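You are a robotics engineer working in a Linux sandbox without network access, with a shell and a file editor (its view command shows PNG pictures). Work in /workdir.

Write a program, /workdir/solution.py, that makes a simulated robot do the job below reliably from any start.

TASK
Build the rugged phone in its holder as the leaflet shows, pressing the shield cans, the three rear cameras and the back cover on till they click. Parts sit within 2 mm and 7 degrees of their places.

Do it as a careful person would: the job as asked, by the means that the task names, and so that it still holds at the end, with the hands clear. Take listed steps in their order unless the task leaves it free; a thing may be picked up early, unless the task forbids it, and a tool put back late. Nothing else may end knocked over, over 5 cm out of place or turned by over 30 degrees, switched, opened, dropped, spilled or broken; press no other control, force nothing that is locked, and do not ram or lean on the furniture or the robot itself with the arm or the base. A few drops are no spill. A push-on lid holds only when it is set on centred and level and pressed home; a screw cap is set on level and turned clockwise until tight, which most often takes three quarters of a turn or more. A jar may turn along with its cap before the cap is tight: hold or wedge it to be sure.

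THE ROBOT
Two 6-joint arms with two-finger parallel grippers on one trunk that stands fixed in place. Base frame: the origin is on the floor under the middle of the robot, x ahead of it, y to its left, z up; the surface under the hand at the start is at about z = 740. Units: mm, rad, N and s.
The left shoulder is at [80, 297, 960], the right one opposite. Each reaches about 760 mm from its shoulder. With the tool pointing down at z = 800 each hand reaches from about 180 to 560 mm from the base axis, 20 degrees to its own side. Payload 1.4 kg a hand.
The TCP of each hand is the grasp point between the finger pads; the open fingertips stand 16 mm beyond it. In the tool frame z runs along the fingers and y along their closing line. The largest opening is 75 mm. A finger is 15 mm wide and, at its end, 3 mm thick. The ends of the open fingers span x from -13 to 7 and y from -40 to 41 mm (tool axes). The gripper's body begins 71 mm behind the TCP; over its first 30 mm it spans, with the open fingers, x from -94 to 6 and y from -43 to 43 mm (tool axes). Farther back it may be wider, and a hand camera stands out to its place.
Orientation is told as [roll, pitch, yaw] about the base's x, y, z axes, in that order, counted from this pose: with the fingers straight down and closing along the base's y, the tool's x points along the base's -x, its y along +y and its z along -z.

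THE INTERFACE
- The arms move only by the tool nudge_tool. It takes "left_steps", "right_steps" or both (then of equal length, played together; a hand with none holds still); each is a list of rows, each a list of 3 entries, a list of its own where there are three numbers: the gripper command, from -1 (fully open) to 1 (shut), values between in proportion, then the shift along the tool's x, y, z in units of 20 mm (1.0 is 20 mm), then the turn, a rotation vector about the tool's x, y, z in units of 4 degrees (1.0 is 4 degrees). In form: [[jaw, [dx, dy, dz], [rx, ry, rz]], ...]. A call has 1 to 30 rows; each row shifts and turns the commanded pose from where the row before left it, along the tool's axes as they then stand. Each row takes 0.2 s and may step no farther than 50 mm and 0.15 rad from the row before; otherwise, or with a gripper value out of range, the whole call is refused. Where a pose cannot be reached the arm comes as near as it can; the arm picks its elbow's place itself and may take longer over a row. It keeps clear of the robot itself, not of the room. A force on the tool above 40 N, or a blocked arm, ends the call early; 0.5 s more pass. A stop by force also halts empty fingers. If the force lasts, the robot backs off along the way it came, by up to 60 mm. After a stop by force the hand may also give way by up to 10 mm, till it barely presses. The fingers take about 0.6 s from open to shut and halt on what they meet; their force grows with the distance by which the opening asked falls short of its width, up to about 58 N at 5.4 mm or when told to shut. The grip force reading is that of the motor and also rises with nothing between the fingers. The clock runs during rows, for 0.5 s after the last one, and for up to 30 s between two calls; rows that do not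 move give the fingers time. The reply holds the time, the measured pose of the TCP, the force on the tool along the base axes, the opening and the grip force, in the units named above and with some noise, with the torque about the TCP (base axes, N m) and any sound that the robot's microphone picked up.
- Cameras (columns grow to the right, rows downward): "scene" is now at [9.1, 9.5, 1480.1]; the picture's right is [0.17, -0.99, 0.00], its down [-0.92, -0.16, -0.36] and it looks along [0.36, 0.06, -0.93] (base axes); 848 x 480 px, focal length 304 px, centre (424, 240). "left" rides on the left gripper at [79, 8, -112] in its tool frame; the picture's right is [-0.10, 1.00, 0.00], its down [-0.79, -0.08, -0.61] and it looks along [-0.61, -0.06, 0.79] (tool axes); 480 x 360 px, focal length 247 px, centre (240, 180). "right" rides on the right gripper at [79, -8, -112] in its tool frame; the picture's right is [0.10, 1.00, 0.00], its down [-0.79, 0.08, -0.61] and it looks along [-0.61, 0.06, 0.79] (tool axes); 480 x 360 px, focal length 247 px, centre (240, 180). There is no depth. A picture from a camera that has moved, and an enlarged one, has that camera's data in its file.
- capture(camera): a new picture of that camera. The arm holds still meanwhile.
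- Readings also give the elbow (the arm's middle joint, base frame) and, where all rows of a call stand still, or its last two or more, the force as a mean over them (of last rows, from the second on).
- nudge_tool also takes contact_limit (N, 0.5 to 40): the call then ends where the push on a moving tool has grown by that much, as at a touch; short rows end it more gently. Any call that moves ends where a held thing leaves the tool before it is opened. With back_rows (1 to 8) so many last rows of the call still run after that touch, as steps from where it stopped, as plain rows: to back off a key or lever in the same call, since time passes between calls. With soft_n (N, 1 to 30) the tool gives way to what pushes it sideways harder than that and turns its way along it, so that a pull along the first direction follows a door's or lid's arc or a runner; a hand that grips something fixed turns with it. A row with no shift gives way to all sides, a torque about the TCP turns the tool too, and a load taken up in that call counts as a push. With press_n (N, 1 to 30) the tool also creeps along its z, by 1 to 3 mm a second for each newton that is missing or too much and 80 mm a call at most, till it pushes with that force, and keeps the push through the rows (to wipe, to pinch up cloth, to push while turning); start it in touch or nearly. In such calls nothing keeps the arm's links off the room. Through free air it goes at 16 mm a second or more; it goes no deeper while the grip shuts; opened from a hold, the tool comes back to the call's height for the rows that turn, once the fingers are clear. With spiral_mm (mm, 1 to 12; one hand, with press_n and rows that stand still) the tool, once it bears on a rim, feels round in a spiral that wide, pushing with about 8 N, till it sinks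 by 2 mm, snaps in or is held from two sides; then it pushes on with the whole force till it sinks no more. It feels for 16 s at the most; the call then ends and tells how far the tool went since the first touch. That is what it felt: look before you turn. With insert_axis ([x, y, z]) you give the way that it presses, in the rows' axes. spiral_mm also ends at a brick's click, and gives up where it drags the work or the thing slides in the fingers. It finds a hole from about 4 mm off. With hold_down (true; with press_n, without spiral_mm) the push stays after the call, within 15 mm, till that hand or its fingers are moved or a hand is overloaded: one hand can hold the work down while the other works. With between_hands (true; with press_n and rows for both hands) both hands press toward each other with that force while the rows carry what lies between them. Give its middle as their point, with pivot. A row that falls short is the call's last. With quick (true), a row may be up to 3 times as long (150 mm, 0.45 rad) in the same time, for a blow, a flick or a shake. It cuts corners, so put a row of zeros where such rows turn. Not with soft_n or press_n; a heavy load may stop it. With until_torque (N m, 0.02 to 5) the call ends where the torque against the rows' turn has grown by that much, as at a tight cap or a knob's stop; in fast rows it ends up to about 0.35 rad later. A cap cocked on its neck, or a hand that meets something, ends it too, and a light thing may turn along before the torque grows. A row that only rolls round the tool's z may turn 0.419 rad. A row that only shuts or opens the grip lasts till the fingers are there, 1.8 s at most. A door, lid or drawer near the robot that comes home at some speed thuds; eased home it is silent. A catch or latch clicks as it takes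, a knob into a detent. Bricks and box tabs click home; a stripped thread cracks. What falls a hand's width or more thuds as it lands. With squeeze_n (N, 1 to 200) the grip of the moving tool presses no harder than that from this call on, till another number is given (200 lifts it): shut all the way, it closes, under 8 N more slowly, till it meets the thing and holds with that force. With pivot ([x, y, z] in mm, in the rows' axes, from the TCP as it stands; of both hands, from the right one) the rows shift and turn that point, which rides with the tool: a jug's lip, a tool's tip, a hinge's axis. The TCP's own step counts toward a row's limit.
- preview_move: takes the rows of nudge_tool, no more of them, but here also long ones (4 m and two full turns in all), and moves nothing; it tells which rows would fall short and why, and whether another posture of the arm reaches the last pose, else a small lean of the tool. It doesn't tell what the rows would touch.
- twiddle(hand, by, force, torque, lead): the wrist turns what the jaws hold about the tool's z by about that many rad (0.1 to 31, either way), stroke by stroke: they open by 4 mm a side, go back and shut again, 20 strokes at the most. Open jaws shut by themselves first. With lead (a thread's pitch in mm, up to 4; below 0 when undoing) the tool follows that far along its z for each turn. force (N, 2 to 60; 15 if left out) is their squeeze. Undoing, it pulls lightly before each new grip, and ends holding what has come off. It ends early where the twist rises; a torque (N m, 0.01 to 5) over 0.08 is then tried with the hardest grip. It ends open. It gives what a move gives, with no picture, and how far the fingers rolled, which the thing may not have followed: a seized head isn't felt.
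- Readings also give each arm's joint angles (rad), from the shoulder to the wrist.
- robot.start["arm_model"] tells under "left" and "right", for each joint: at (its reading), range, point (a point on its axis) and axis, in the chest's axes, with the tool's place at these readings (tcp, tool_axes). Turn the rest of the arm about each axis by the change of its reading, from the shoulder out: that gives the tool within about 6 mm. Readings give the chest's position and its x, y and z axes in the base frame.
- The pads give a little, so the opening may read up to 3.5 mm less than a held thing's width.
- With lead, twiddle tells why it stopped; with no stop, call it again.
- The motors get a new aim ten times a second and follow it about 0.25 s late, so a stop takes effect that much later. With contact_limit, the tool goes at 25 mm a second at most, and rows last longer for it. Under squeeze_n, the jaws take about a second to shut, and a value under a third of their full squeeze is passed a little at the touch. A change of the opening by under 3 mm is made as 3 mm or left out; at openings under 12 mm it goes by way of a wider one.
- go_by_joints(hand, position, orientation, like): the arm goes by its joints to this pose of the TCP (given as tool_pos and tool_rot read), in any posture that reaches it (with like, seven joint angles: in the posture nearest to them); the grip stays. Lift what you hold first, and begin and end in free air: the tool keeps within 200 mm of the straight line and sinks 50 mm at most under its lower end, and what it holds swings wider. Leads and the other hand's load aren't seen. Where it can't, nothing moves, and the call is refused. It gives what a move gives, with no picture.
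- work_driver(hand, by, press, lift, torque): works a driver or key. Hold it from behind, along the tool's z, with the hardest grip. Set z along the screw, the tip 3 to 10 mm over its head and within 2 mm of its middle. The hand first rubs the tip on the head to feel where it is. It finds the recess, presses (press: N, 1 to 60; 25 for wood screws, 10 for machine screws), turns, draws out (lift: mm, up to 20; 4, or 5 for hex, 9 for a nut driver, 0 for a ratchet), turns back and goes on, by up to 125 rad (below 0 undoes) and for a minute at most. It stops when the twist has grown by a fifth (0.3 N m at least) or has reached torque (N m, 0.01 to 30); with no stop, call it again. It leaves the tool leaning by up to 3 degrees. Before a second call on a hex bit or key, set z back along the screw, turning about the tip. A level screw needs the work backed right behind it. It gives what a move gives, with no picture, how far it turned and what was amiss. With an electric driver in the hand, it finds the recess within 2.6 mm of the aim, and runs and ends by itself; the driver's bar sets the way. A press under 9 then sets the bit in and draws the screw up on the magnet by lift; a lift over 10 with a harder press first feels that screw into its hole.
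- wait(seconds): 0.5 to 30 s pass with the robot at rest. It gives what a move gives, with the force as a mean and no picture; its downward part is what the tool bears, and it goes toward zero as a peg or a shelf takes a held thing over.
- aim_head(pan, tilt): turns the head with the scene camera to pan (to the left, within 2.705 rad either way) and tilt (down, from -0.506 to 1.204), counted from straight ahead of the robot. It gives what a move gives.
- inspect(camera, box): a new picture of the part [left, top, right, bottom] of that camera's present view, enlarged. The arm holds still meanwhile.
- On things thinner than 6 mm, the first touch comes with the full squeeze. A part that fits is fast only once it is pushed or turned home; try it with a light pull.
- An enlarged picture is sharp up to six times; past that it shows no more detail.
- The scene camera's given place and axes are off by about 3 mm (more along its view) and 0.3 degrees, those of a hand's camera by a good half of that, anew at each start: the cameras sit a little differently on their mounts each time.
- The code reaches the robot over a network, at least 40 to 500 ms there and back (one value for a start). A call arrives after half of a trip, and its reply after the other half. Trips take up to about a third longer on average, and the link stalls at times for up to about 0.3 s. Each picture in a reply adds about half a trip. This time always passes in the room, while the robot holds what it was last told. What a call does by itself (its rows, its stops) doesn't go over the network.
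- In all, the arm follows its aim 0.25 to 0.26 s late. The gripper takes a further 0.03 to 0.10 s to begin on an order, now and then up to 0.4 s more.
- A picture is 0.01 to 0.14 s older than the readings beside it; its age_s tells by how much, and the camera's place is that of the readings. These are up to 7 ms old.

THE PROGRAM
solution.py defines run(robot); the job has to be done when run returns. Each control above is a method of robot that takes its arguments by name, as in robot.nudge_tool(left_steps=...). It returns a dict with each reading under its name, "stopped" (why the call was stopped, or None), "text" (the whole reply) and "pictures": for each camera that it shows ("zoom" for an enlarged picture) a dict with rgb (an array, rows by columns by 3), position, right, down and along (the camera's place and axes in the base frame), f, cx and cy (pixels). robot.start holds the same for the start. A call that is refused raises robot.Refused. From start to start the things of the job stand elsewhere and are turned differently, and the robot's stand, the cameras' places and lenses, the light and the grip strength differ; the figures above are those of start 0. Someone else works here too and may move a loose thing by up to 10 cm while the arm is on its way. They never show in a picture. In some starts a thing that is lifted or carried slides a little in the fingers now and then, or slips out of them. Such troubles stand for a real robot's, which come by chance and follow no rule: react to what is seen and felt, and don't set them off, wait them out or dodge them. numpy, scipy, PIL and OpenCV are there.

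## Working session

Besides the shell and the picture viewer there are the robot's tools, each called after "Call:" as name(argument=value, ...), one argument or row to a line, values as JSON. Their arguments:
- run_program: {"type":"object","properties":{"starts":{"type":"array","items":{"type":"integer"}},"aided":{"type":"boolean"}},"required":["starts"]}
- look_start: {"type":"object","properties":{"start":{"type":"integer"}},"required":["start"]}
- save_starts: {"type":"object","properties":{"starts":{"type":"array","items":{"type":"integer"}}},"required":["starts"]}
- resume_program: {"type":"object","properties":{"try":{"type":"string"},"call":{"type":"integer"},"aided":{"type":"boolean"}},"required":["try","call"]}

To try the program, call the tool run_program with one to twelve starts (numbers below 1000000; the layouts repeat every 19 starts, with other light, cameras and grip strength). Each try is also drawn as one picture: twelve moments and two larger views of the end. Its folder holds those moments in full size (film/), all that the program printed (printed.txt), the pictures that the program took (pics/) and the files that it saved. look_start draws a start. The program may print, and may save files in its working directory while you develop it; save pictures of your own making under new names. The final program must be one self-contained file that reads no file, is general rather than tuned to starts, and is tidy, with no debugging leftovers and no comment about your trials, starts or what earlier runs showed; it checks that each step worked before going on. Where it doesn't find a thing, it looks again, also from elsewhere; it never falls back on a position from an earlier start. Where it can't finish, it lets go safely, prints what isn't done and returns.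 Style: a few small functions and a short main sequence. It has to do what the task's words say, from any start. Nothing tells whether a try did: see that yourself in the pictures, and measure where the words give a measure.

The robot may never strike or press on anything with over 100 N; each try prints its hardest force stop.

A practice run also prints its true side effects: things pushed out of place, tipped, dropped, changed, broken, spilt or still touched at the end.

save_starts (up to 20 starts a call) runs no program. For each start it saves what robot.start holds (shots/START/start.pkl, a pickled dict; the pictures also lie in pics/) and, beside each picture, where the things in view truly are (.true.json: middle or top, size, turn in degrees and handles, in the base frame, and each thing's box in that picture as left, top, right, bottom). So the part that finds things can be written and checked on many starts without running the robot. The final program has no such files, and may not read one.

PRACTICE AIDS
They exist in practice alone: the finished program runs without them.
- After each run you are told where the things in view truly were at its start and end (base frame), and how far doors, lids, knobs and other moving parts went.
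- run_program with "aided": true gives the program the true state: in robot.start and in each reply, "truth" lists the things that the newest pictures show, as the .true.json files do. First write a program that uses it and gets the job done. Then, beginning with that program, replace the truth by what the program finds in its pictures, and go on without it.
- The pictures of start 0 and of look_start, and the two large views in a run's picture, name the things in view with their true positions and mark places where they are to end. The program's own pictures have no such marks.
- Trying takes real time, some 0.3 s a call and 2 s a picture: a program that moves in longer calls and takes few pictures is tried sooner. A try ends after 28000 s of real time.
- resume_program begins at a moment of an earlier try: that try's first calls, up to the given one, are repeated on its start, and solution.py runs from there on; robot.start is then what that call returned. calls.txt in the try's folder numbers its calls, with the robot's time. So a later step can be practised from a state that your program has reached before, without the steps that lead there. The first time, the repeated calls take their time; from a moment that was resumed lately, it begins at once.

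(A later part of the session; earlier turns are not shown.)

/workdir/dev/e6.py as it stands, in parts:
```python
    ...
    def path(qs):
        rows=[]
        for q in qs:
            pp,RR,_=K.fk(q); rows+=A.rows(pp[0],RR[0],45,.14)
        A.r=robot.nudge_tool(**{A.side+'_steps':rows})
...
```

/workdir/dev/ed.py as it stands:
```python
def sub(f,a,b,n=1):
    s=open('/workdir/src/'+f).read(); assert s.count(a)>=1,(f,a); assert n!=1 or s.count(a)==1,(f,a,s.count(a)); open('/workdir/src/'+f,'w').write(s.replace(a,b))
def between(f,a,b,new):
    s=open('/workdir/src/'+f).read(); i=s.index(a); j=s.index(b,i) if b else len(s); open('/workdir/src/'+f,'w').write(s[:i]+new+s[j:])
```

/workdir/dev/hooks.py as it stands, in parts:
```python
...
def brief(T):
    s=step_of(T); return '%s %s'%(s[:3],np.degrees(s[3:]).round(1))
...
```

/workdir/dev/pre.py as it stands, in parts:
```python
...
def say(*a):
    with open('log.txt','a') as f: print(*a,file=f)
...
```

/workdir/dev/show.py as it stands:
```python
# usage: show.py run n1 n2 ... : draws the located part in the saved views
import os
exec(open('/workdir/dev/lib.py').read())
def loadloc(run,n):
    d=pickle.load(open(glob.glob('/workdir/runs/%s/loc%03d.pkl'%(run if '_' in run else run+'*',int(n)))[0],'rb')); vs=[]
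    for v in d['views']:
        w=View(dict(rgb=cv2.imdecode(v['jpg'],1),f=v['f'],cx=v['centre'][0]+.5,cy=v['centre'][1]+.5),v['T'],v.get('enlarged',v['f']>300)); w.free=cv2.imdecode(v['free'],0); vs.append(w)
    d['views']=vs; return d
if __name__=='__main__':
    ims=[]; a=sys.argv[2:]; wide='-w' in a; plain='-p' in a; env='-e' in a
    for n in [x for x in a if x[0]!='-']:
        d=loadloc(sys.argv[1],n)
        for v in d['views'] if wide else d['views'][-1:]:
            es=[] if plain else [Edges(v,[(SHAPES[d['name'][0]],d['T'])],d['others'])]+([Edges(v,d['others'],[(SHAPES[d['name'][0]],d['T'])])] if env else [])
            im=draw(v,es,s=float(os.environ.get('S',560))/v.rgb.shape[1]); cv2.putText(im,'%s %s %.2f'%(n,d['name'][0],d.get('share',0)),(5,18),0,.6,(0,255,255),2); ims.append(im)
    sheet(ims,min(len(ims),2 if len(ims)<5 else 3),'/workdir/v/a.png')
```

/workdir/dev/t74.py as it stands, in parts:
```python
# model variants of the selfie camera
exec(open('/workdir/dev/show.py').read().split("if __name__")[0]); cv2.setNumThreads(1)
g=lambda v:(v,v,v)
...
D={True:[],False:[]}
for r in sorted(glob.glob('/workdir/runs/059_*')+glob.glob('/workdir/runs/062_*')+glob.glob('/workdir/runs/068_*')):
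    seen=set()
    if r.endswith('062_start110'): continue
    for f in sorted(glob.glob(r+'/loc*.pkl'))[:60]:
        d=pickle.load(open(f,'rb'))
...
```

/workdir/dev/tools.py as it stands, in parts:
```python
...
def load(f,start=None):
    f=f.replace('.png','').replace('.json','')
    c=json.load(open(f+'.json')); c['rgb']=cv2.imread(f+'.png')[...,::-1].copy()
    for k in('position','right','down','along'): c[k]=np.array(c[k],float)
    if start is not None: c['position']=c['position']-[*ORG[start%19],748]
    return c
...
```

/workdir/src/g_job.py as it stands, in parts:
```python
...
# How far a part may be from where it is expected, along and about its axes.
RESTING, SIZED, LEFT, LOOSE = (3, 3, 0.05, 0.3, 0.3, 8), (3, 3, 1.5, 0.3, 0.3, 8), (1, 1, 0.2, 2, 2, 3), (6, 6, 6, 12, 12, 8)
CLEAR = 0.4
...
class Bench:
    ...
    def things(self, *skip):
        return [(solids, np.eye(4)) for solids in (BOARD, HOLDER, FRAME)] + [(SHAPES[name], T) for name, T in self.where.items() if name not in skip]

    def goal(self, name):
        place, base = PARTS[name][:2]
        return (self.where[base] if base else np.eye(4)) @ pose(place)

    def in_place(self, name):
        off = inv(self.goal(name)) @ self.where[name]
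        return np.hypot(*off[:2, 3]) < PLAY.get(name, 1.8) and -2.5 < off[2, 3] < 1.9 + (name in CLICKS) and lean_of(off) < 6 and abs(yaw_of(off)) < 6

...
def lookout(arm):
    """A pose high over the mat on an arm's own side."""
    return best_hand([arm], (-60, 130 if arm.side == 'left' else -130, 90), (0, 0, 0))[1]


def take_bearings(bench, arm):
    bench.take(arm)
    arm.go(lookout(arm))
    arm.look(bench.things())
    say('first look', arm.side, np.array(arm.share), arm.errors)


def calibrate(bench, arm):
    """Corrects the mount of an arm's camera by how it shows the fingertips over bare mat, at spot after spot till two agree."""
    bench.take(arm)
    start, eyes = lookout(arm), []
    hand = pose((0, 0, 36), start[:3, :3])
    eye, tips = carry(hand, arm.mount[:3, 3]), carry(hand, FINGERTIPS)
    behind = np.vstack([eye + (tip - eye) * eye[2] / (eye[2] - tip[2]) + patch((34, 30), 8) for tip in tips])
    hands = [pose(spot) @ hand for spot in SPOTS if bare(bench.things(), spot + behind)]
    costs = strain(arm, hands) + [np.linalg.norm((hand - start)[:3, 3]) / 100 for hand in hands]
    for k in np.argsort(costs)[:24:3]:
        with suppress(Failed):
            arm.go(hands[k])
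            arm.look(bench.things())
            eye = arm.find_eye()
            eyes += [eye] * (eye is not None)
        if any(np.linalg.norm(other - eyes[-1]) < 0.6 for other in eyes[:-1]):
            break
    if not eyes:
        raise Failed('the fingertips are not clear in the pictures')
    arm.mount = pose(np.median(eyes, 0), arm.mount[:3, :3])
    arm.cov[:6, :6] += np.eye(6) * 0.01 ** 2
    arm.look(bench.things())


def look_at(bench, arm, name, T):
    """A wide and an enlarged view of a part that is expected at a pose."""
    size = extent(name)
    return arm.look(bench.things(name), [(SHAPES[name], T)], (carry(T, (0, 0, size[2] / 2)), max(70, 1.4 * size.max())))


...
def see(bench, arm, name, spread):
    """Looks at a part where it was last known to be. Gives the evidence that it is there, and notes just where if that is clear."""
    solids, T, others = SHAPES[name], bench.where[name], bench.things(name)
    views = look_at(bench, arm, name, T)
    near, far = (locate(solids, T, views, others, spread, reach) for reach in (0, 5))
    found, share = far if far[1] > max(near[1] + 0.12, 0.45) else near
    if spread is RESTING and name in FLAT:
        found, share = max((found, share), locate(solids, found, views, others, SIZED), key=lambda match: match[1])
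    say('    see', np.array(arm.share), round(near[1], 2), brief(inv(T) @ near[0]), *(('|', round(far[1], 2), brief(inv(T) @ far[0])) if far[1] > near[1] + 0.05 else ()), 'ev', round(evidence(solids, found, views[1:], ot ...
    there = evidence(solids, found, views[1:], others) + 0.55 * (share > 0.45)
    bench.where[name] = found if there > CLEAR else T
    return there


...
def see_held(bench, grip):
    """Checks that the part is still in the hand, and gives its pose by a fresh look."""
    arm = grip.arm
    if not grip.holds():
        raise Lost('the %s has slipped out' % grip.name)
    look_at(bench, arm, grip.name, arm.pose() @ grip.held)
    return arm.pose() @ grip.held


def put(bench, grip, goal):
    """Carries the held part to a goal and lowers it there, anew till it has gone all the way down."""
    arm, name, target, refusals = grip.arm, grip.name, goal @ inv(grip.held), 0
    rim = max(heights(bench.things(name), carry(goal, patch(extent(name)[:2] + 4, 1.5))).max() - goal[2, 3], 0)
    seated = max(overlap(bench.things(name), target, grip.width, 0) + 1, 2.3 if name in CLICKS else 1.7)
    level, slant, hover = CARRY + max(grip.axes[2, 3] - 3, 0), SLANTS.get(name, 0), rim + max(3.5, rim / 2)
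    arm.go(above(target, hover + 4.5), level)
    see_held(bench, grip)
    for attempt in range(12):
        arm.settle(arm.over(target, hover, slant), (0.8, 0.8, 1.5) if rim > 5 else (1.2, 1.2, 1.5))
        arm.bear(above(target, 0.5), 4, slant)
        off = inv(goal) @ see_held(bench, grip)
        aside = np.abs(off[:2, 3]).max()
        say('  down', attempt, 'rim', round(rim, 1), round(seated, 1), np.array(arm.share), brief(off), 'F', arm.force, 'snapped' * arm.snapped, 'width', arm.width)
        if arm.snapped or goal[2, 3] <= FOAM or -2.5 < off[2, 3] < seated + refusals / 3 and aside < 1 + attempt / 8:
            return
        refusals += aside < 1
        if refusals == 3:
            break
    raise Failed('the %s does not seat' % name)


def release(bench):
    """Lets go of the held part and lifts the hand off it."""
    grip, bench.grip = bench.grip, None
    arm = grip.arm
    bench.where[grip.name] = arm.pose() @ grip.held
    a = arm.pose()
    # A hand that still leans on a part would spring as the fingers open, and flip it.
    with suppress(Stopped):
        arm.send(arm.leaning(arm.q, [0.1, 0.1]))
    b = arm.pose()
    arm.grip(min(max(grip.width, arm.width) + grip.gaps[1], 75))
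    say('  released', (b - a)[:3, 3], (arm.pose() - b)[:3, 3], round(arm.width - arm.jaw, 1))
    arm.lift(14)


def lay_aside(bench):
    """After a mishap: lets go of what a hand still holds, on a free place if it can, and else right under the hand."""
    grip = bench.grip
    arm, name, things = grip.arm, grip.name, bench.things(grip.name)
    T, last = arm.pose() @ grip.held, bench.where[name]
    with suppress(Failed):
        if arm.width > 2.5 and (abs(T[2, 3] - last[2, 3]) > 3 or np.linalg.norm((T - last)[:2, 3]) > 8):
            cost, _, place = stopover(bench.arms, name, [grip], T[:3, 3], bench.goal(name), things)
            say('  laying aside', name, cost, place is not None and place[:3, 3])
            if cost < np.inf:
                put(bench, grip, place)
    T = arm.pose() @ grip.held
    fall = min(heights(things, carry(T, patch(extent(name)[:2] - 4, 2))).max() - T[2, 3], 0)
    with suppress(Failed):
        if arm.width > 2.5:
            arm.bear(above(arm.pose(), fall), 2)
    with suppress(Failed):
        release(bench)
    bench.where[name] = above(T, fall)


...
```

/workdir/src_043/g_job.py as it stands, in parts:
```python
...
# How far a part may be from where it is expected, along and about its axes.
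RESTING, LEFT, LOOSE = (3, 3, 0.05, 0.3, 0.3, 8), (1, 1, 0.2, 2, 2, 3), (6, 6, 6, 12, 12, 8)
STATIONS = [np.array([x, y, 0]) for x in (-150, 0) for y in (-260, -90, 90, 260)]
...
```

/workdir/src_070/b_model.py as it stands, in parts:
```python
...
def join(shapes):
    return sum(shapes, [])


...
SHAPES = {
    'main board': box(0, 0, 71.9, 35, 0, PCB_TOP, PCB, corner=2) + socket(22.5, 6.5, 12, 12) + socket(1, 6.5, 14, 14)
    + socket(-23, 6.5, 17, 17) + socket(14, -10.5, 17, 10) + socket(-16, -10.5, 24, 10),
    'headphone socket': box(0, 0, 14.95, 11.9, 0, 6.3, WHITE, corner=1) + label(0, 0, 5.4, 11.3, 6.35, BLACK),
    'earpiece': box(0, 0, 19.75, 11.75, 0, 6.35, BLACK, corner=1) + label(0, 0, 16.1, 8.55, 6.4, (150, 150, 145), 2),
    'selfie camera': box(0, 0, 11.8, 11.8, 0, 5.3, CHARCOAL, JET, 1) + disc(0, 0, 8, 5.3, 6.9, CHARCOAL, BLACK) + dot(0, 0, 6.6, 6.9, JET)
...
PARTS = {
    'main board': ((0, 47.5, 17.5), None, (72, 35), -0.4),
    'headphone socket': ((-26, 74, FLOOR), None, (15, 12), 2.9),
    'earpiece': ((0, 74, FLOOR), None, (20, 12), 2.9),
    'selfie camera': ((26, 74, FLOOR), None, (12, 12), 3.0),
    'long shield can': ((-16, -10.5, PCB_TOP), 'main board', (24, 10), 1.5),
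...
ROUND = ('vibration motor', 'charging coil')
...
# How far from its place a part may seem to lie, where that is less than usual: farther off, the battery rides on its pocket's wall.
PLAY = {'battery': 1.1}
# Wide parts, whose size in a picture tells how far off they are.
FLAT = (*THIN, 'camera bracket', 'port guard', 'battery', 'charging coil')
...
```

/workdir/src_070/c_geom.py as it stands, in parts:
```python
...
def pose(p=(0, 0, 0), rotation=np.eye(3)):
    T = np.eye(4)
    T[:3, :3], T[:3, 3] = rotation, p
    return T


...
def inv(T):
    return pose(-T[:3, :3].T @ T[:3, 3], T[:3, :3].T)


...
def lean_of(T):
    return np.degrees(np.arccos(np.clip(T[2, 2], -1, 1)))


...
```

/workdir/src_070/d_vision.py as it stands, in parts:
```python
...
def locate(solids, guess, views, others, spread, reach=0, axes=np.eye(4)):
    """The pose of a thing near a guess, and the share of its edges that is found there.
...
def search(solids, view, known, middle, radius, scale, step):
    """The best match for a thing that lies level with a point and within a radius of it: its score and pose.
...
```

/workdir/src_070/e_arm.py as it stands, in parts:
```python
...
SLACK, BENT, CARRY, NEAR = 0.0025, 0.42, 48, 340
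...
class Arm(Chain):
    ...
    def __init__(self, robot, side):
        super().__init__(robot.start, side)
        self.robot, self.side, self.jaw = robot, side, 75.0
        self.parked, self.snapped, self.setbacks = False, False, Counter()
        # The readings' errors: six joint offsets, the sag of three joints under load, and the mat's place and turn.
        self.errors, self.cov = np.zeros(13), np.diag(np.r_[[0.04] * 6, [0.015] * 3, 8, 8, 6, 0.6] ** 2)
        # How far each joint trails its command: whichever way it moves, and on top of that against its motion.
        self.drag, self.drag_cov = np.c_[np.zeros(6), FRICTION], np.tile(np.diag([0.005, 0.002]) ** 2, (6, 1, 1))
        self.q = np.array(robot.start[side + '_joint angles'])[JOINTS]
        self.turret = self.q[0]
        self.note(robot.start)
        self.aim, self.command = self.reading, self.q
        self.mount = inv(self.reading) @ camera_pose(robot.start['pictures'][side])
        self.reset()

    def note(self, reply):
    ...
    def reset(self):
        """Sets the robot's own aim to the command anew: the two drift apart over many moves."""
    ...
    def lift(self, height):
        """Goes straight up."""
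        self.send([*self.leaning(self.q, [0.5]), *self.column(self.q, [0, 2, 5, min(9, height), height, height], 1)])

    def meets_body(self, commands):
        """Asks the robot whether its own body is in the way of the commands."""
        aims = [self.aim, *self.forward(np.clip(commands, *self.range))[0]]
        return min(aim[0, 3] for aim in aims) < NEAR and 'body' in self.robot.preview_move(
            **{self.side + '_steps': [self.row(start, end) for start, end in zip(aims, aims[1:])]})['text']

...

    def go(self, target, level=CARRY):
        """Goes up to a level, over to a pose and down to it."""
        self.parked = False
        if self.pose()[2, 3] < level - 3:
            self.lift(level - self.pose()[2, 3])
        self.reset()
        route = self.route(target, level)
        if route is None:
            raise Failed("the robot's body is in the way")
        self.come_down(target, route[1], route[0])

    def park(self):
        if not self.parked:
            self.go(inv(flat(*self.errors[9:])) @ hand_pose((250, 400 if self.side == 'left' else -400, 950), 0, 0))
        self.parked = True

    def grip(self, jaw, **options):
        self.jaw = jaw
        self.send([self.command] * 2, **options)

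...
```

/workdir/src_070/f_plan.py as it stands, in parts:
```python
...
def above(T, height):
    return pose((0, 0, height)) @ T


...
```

```bash
cd /workdir && cat > dev/st8.py <<'EOF'
# last 'down' height and offsets at the goal per part, with the true pose after the release
import re,sys,glob,numpy as np,collections
np.set_printoptions(precision=2,suppress=True,linewidth=200)
acc=collections.defaultdict(list)
for pre in sys.argv[1:]:
    for f in glob.glob('/workdir/runs/%s*/log.txt'%pre):
        name=None
        for l in open(f).read().splitlines():
            m=re.match(r'(?:\[\d+\])*([a-z ]+) (left|right) \d+ -?\d+ cost',l)
            if m: name=m[1] if 'via' not in l else None
            m=re.search(r'down (\d+) rim ([\d.]+).*?\] \[([^\]]*)\] \[[^\]]*\] F',l)
            if m: last=np.array(m[3].split(),float); rim=float(m[2])
            m=re.match(r'  left \[([^\]]*)\]',l)
            if m and name: acc[name].append((*last,*np.array(m[1].split(),float),f.split('/')[-2].replace('_start','_')))
for name,v in acc.items():
    a=np.array([x[:6] for x in v]); v.sort(key=lambda x:-x[2])
    print('%-18s'%name,len(a),'z',np.percentile(a[:,2],[5,50,90]),'left sd',a[:,3:5].std(0),'top',' '.join('%s:%.1f'%(x[6],x[2]) for x in v[:4]))
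EOF
python3 dev/st8.py 059 062 068 070
cat > dev/t75.py <<'EOF'
# depth-free fit after the release
exec(open('/workdir/dev/show.py').read().split("if __name__")[0]); cv2.setNumThreads(1)
name=sys.argv[1]; out=[]
for r in sorted(glob.glob('/workdir/runs/059_*')+glob.glob('/workdir/runs/062_*')+glob.glob('/workdir/runs/068_*')+glob.glob('/workdir/runs/070_*')):
    for f in sorted(glob.glob(r+'/loc*.pkl')):
        d=pickle.load(open(f,'rb'))
        if 'T' in d and d['name']==[name] and len(d['views'])==2 and d['spread']==LEFT and d['T'][2,3]>14:
            d=loadloc(os.path.basename(r),f[-7:-4]); G=pose(PARTS[name][0]); s=SHAPES[name]
            T,sh=locate(s,d['T'],d['views'],d['others'],(3,3,2,3,3,3))
            print(r[-12:].replace('_start','_'),f[-7:-4],'%.2f'%d['share'],(inv(G)@d['T'])[:3,3].round(1),'| %.2f'%sh,(inv(G)@T)[:3,3].round(1),round(lean_of(T),1))
EOF
OMP_NUM_THREADS=1 python3 dev/t75.py battery | tr -s ' ' | paste - - 
```

```text
main board         48 z [0.4  0.9  1.48] left sd [0.38 0.22] top 059_85:1.9 059_96:1.7 059_78:1.7 070_135:1.6
headphone socket   47 z [-0.47  0.27  0.66] left sd [0.2  0.25] top 062_108:1.2 062_103:0.7 068_113:0.7 059_82:0.7
earpiece           47 z [-0.47  0.03  0.51] left sd [0.36 0.42] top 068_114:1.1 068_115:0.9 070_129:0.8 059_82:0.8
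selfie camera      48 z [-0.48  0.12  1.03] left sd [0.59 0.66] top 070_130:1.5 070_129:1.4 059_96:1.3 062_110:1.1
long shield can    47 z [1.1  1.47 1.79] left sd [0.29 0.15] top 059_78:2.6 068_118:1.9 062_109:1.9 059_96:1.8
short shield can   47 z [1.03 1.35 1.73] left sd [0.44 0.15] top 062_106:1.9 062_104:1.8 059_80:1.8 059_96:1.8
large camera       47 z [-0.12  1.1   1.65] left sd [0.31 0.35] top 059_81:2.2 070_133:1.9 059_84:1.7 068_115:1.7
medium camera      47 z [-0.19  0.95  1.35] left sd [0.33 0.31] top 062_101:2.0 070_134:2.0 059_78:1.9 068_115:1.5
small camera       48 z [-0.08  0.74  1.24] left sd [0.41 0.27] top 062_111:1.6 059_78:1.5 068_115:1.4 070_125:1.4
camera bracket     47 z [0.18 0.6  1.02] left sd [0.55 0.28] top 070_133:1.6 070_128:1.6 062_101:1.5 070_127:1.1
loudspeaker        47 z [-0.22  0.19  0.63] left sd [0.22 0.24] top 068_116:1.4 070_134:1.3 068_122:1.0 059_78:0.9
vibration motor    47 z [-0.28  0.27  0.71] left sd [0.22 0.25] top 059_82:1.6 059_80:1.2 059_96:0.9 062_105:0.8
sim reader         47 z [-0.45  0.26  0.73] left sd [0.24 0.18] top 070_126:1.3 062_105:1.2 070_131:1.2 070_127:1.2
charge port board  46 z [0.11 0.5  0.95] left sd [0.34 0.73] top 070_127:1.6 070_126:1.4 062_100:1.1 059_88:1.0
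port guard         46 z [-0.61  0.2   0.6 ] left sd [0.46 0.36] top 062_101:1.3 062_108:1.3 062_107:0.9 062_110:0.8
far antenna strip  47 z [-0.73 -0.13  0.62] left sd [0.48 0.34] top 070_130:2.0 070_132:1.4 070_128:1.2 059_80:1.0
near antenna strip 44 z [-0.59  0.01  0.68] left sd [0.24 0.26] top 068_116:1.7 070_132:1.0 068_113:0.8 070_124:0.8
battery            42 z [-0.45  0.38  0.76] left sd [0.23 0.42] top 070_133:1.5 062_104:1.3 068_113:1.0 062_107:0.8
charging coil      44 z [-0.08  0.43  0.92] left sd [0.51 0.37] top 070_133:2.3 068_115:2.0 070_128:2.0 059_86:1.5
back cover         35 z [0.61 1.23 1.88] left sd [0.3  0.61] top 059_83:2.1 068_119:2.0 070_127:1.9 059_84:1.9
/059_76 077 0.74 [ 0.3 -0.1 0. ] | 0.78 [-0.1 1.1 1.3] 1.2	/059_78 100 0.78 [-0.2 -0.3 0.3] | 0.89 [-0.2 -0.4 0.4] 0.4
/059_79 098 0.84 [-0.1 -0. 0. ] | 0.92 [-0.1 -0. 0.1] 0.2	/059_80 084 0.78 [0.3 0.3 0. ] | 0.88 [0.3 0.3 0.1] 0.7
/059_81 084 0.78 [-0. 0.3 0.2] | 0.80 [-0. 0.5 0.4] 0.3	/059_83 082 0.74 [0.3 0.4 0. ] | 0.87 [ 0.2 0.9 -0.4] 1.1
/059_84 089 0.87 [ 0.4 -0.4 -0. ] | 0.89 [ 0.2 0.5 -0.8] 0.9	/059_86 074 0.77 [-0.6 -1.5 0.1] | 0.82 [-0.2 -2.5 1.4] 2.1
/059_88 126 0.70 [0. 0.1 0.1] | 0.82 [-0.3 1.1 1. ] 0.6	/059_96 117 0.86 [-0.3 -0.2 0. ] | 0.91 [-0.3 -0.2 0. ] 0.5
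062_101 076 0.90 [0.1 0.3 0.1] | 0.90 [0.1 0.3 0.2] 0.5	062_102 104 0.89 [0.2 0. 0.1] | 0.90 [ 0.2 -0. 0.2] 0.5
062_103 088 0.83 [0.4 0.4 0.1] | 0.83 [0.4 0.3 0.3] 0.5	062_104 088 0.90 [0.1 0. 0. ] | 0.91 [ 0.1 -0.1 0.1] 0.7
062_105 074 0.90 [0.1 0. 0.1] | 0.90 [0.1 0. 0.1] 0.4	062_106 078 0.86 [-0.1 -0.1 0.3] | 0.86 [-0.1 -0.3 0.6] 0.5
062_107 123 0.75 [-0. 0.1 0.2] | 0.79 [-0.1 1. 1. ] 0.7	062_108 107 0.84 [ 0.2 -0.2 0.1] | 0.84 [ 0.2 -0.3 0.2] 0.6
062_109 092 0.87 [ 0.1 0.4 -0.2] | 0.89 [ 0.1 0.6 -0.4] 1.0	062_110 088 0.57 [-1.1 -0.7 2. ] | 0.88 [-0.2 -0.2 0.6] 0.3
062_110 089 0.90 [ 0. -0.1 0.2] | 0.88 [-0.2 -0.2 0.5] 0.3	062_111 073 0.88 [ 0.3 -0.2 0.1] | 0.88 [ 0.3 -0.2 0.1] 0.5
068_112 118 0.86 [0.3 0.1 0. ] | 0.86 [0.3 0.2 0.1] 0.1	068_113 098 0.91 [ 0.1 -0.4 0. ] | 0.94 [ 0.1 -0.6 0.1] 0.6
068_114 115 0.84 [-0.2 0.2 0.3] | 0.84 [-0.2 0.4 0.5] 0.4	068_115 125 0.87 [ 0.4 -1. -0. ] | 0.80 [ 0.5 -0.7 1.2] 2.4
068_115 126 0.72 [ 0.1 -0.5 -0.1] | 0.72 [ 0.1 -0.5 -0.1] 0.2	068_115 127 0.72 [ 0.1 -0.5 -0.1] | 0.72 [ 0.1 -0.5 -0.1] 0.2
068_116 146 0.89 [ 0.1 -0.2 0.1] | 0.89 [ 0.1 -0.3 0.4] 0.5	068_117 089 0.85 [ 0.3 -0.4 0.1] | 0.88 [ 0.3 -0.4 0.2] 0.3
068_118 091 0.88 [-0.1 -0.3 0.2] | 0.88 [-0.1 -0.3 0.2] 0.6	068_119 106 0.85 [0.4 0. 0. ] | 0.89 [ 0.1 0.8 -0.6] 1.0
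068_120 088 0.87 [-0.2 -0.6 0.3] | 0.86 [-0.2 -0.8 0.4] 0.6	068_121 107 0.90 [ 0.2 0.3 -0.2] | 0.94 [ 0. 0.7 -0.5] 0.9
068_122 092 0.89 [ 0. -0.4 0.1] | 0.89 [ 0. -0.4 0.2] 0.5	068_123 128 0.96 [ 0.2 -0.4 0.1] | 0.96 [ 0.3 -0.5 0.1] 0.6
070_124 080 0.82 [ 0.2 0.4 -0.2] | 0.86 [ 0.2 0.7 -0.4] 1.1	070_125 093 0.88 [-0.1 -0.1 0.2] | 0.88 [-0.1 -0.2 0.4] 0.2
070_126 153 0.91 [-0. 0.4 0. ] | 0.97 [-0.1 0.7 -0.8] 1.0	070_127 126 0.84 [-0.2 0.7 0.3] | 0.84 [-0.2 0.9 0.5] 0.5
070_128 102 0.88 [ 0.1 0.2 -0.2] | 0.90 [ 0.1 0.5 -0.4] 0.9	070_130 093 0.90 [0.1 0.1 0.1] | 0.90 [0.1 0.1 0.1] 0.5
070_131 123 0.83 [-0.2 0.2 -0. ] | 0.84 [-0.2 0.2 -0. ] 0.1	070_132 117 0.95 [ 0.4 -0.3 0.1] | 0.94 [ 0.4 -0.5 0.2] 0.6
070_133 095 0.78 [-0.1 -1. 0.3] | 0.87 [-0.2 -2.1 1.3] 1.5	070_135 097 0.08 [ 3.8 -22.1 9.5] | 0.09 [ 4.3 -21.8 10.4] 2.2
070_135 116 0.89 [-0. -0.1 0.2] | 0.89 [-0. -0.2 0.3] 0.4	
```

```bash
cd /workdir && grep -n "\.jaw" src/*.py | cut -c1-170; for s in 126 127 133 135; do tail -12 runs/070_start$s/log.txt | grep -E "press|DONE|STOP" | cut -c1-150| tr -s ' '; done; for n in 'main board' 'camera bracket' 'charge port board' 'port guard' 'charging coil'; do echo $n; OMP_NUM_THREADS=1 python3 dev/t75.py "$n" | tr -d '[]' | awk '{n++; if ($10*$10+$9*$9>1.6*1.6 || $11>1.6 || $11<-1.6) print} END{print n}' | tr -s ' '; done
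```

```text
src/e_arm.py:85:        self.robot, self.side, self.jaw = robot, side, 75.0
src/e_arm.py:144:        return [float(np.clip(1 - self.jaw / 37.5, -1, 1)), list(step[:3] / 20), list(np.degrees(step[3:]) / 4)]
src/e_arm.py:292:        self.jaw = jaw
src/g_job.py:102:    arm.jaw = 75
src/g_job.py:191:    arm.jaw = opening = min(grip.width + grip.gaps[0], 75)
src/g_job.py:262:    say('  released', (b - a)[:3, 3], (arm.pose() - b)[:3, 3], round(arm.width - arm.jaw, 1))
src/g_job.py:318:    arm.jaw = 0
 press left 15 False [-0.4 0.3 0.2]
 press left 22 True [-1.5 0.5 0.6]
DONE back cover 2493
 press left 22 False [ 2.1 -1.3 1.5]
 press left 30 False [-0.6 0.3 -0.2]
STOP stopped in row 12 (left hand): the arm was blocked (hand on something outside); the commanded pose is now the measured one [0. 1.6 7.8] 0.0 stop
 press left 42 True [-2.5 2.2 1.6]
DONE back cover 1673
 press left 22 False [-1.1 -0.4 1.5]
 press left 30 False [-2.5 1.7 -0.6]
STOP stopped in row 11 (left hand): the arm was blocked (hand on something outside); the commanded pose is now the measured one [1.2 0.8 6.2] 0.0 stop
 press left 42 True [-0.5 0.6 2.3]
DONE back cover 1630
 press right 22 False [-4.9 -2.8 0. ]
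STOP stopped in row 12 (right hand): the arm was blocked (hand on something outside); the commanded pose is now the measured one [-4.4 -2.8 3.3] 0.0 
 press right 30 True [-1.8 -0.5 1.9]
DONE back cover 1697
main board
48
camera bracket
/059_80 048 0.50 0.4 0.3 0.1 | 0.51 -0.4 0.3 1.7 3.0
/059_86 048 0.44 -0.1 0.2 0. | 0.51 0. 0.3 1.8 3.7
062_100 065 0.39 1.2 0.4 0.1 | 0.39 -0.4 0.1 2.4 1.7
062_101 048 0.47 0.7 0.4 -0. | 0.50 1.7 0.5 -1.1 1.1
062_102 062 0.58 0.9 0.4 0.2 | 0.64 -0.2 0.5 1.9 0.9
062_103 046 0.46 1. 0.5 0. | 0.52 -0.6 0.3 2.8 2.5
068_112 065 0.50 -0.9 0.3 0.1 | 0.53 -1.6 0.4 1. 1.4
068_114 052 0.42 0.8 0.2 0.1 | 0.52 -0.1 0.3 2.8 3.7
068_122 059 0.31 -0.2 0.4 0. | 0.38 -0.9 0.5 2.7 3.2
070_124 049 0.41 0.5 0.5 0.1 | 0.45 0. 0.4 1.9 3.9
070_125 060 0.50 1.6 -0.2 -0.1 | 0.54 1.9 -0.2 -0.8 1.1
070_129 066 0.47 1.6 0.2 0.1 | 0.54 -0.3 0.5 2.1 1.0
070_132 052 0.53 1.3 0.1 -0. | 0.54 2. 0. -0.8 1.2
47
charge port board
/059_82 071 0.17 1.9 -1.6 8. | 0.24 2.7 -0.8 5.5 2.5
/059_82 077 0.15 0.7 0.4 -2. | 0.12 0.4 0.4 -1.8 0.6
/059_82 083 0.12 1.3 0.8 -2. | 0.11 1.6 0.7 -2.8 0.6
/059_82 182 0.14 1.6 0.9 -2. | 0.12 1.6 0.9 -2.3 1.4
062_104 065 0.23 -0.1 -4.5 -0.2 | 0.29 1.2 -4.8 -2.4 2.6
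062_109 073 0.61 -0.2 -1.2 0.1 | 0.58 -0.1 -1.7 0.3 4.9
068_116 092 0.11 -12.8 -21.9 -2.6 | 0.11 -12.6 -21.8 -2.9 2.2
070_130 065 0.49 0. -0.6 0.1 | 0.66 0.1 -1.6 0.6 6.0
53
port guard
068_118 075 0.47 -1.3 0.2 -0. | 0.48 -4.8 0.1 4.2 1.3
49
charging coil
062_105 094 0.69 -0.4 0. 0.1 | 0.78 -0.7 1. 2.6 2.6
062_107 127 0.68 0.5 -0. 0.1 | 0.68 1.7 0.3 1.3 1.7
062_110 097 0.64 0.1 -0.5 0. | 0.70 -0.5 -0.1 1.7 1.6
068_115 138 0.29 1.6 1. 0. | 0.33 0.6 0.9 1.7 2.2
068_115 139 0.34 1.7 1.1 -0.1 | 0.37 2. 1.5 0.2 1.9
068_115 140 0.30 0.7 0.2 0. | 0.34 1.6 1. -0.6 3.2
068_115 151 0.78 1.6 0.4 2.4 | 0.78 1.8 0.5 2.1 3.7
068_120 093 0.61 1.4 1.4 2.4 | 0.62 1.5 1.5 2.2 3.8
068_120 094 0.27 0.6 0.7 0.2 | 0.53 1.2 1.5 2.2 3.3
070_128 107 0.43 -2.2 -1.2 0. | 0.44 -2.2 -0.7 0.8 2.1
070_128 109 0.36 -0.2 -0.7 0.1 | 0.71 -1.1 -0.8 2.6 3.6
070_128 118 0.69 1.2 1.5 3. | 0.68 1.2 1.5 3. 3.9
070_128 119 0.33 0.8 -0.1 -0.1 | 0.45 1.7 -0.2 -0.4 1.9
56
```

```bash
cd /workdir && cat > /tmp/e4.py <<'EOF'
exec(open('/workdir/dev/ed.py').read())
between('g_job.py',"def release(bench):","def lay_aside",'''def release(bench):
    """Lets go of the held part and lifts the hand off it."""
    grip, bench.grip = bench.grip, None
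    arm = grip.arm
    bench.where[grip.name] = arm.pose() @ grip.held
    a = arm.pose()
    arm.grip(min(max(grip.width, arm.width) + grip.gaps[1], 75))
    say('  released', np.zeros(3), (arm.pose() - a)[:3, 3], round(arm.width - arm.jaw, 1))
    arm.clear(arm.pose()[2, 3] + 14)


''')
between('e_arm.py',"    def meets_body","    def meets_body",'''    def clear(self, level):
        """Goes straight up to a level with nothing in the hand, on past a stop."""
        for _ in range(2):
            with suppress(Stopped):
                return self.lift(level - self.pose()[2, 3])

''')
between('e_arm.py',"    def go(self, target","        self.reset()\n        route",'''    def go(self, target, jaw, level=CARRY):
        """Goes up to a level, and only there takes on an opening of the fingers, over to a pose and down to it."""
        self.parked = False
        if self.pose()[2, 3] < level - 3:
            self.lift(level - self.pose()[2, 3])
        self.jaw = jaw
''')
sub('e_arm.py',"950), 0, 0))","950), 0, 0), self.jaw)")
sub('g_job.py',"arm.go(lookout(arm))","arm.go(lookout(arm), 75)")
sub('g_job.py',"arm.go(hands[k])","arm.go(hands[k], 75)")
sub('g_job.py',"""    arm.jaw = 75
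    arm.go(hand)""","""    arm.go(hand, 75)""")
sub('g_job.py',"""    arm.jaw = opening = min(grip.width + grip.gaps[0], 75)
    arm.go(above(bench.where[name] @ grip.hand, 14))""","""    opening = min(grip.width + grip.gaps[0], 75)
    arm.go(above(bench.where[name] @ grip.hand, 14), opening)""")
sub('g_job.py',"arm.go(above(target, hover + 4.5), level)","arm.go(above(target, hover + 4.5), 0, level)")
sub('g_job.py',"""    arm.jaw = 0
    arm.go(above(hand, 10))""","""    arm.go(above(hand, 10), 0)""")
sub('g_job.py',"""    if spread is RESTING and name in FLAT:
        found, share = max((found, share), locate(solids, found, views, others, SIZED), key=lambda match: match[1])
""","""    if name in (FLAT if spread is RESTING else PLAY):
        sized = locate(solids, found, views, others, (3, 3, 1.5, *spread[3:]))
        if sized[1] > share and not bench.in_place(name, sized[0]):
            found, share = sized
""")
sub('g_job.py',"RESTING, SIZED, LEFT, LOOSE = (3, 3, 0.05, 0.3, 0.3, 8), (3, 3, 1.5, 0.3, 0.3, 8), ","RESTING, LEFT, LOOSE = (3, 3, 0.05, 0.3, 0.3, 8), ")
sub('g_job.py',"""    def in_place(self, name):
        off = inv(self.goal(name)) @ self.where[name]
""","""    def in_place(self, name, T=None):
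        off = inv(self.goal(name)) @ (self.where[name] if T is None else T)
""")
sub('b_model.py',"PLAY = {'battery': 1.1}","PLAY = {'battery': 1.5}")
sub('g_job.py',"""    look_at(bench, arm, grip.name, arm.pose() @ grip.held)
""","""    views = look_at(bench, arm, grip.name, arm.pose() @ grip.held)
    say('    in hand', in_hand(bench, grip, views))
""")
EOF
python3 /tmp/e4.py && cat >> dev/hooks.py <<'EOF'
def in_hand(bench,grip,views):
    T=grip.arm.pose()@grip.held; name=grip.name
    spread=(2,0.1,1 if name in FLAT else 0.1,0.3,2,3 if name in ROUND else 0.3)
    found,share=locate(SHAPES[name],T,views,bench.things(name),spread,0,grip.axes)
    pickle.dump((grip.axes,grip.hand,grip.held),open('ax%03d.pkl'%COUNT[0],'wb'))
    return '%.2f %s'%(share,brief(inv(T@grip.axes)@found@grip.axes))
EOF
grep -n "def clear" -B6 -A8 src/e_arm.py; grep -n "arm.lift\|self.lift" src/*.py
```

```text
240-        say('  press', self.side, force, self.snapped, self.force)
241-
242-    def lift(self, height):
243-        """Goes straight up."""
244-        self.send([*self.leaning(self.q, [0.5]), *self.column(self.q, [0, 2, 5, min(9, height), height, height], 1)])
245-
246:    def clear(self, level):
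247-        """Goes straight up to a level with nothing in the hand, on past a stop."""
248-        for _ in range(2):
249-            with suppress(Stopped):
250-                return self.lift(level - self.pose()[2, 3])
251-
252-    def meets_body(self, commands):
253-        """Asks the robot whether its own body is in the way of the commands."""
254-        aims = [self.aim, *self.forward(np.clip(commands, *self.range))[0]]
src/e_arm.py:250:                return self.lift(level - self.pose()[2, 3])
src/e_arm.py:285:            self.lift(level - self.pose()[2, 3])
src/g_job.py:327:        arm.lift(10)
```

```bash
cd /workdir && cat > /tmp/e5.py <<'EOF'
exec(open('/workdir/dev/ed.py').read())
between('e_arm.py',"    def clear(self","    def meets_body","")
sub('g_job.py',"arm.clear(arm.pose()[2, 3] + 14)","arm.lift(14)")
EOF
python3 /tmp/e5.py && dev/mk.sh none && python3 -m pyflakes solution.py 2>/dev/null | head; python3 -c "
import ast;ast.parse(open('solution.py').read())" && cp -r src src_071; df -h /workdir | tail -1
```

```text
/dev/vda        252G   19G   63G  24% /
```

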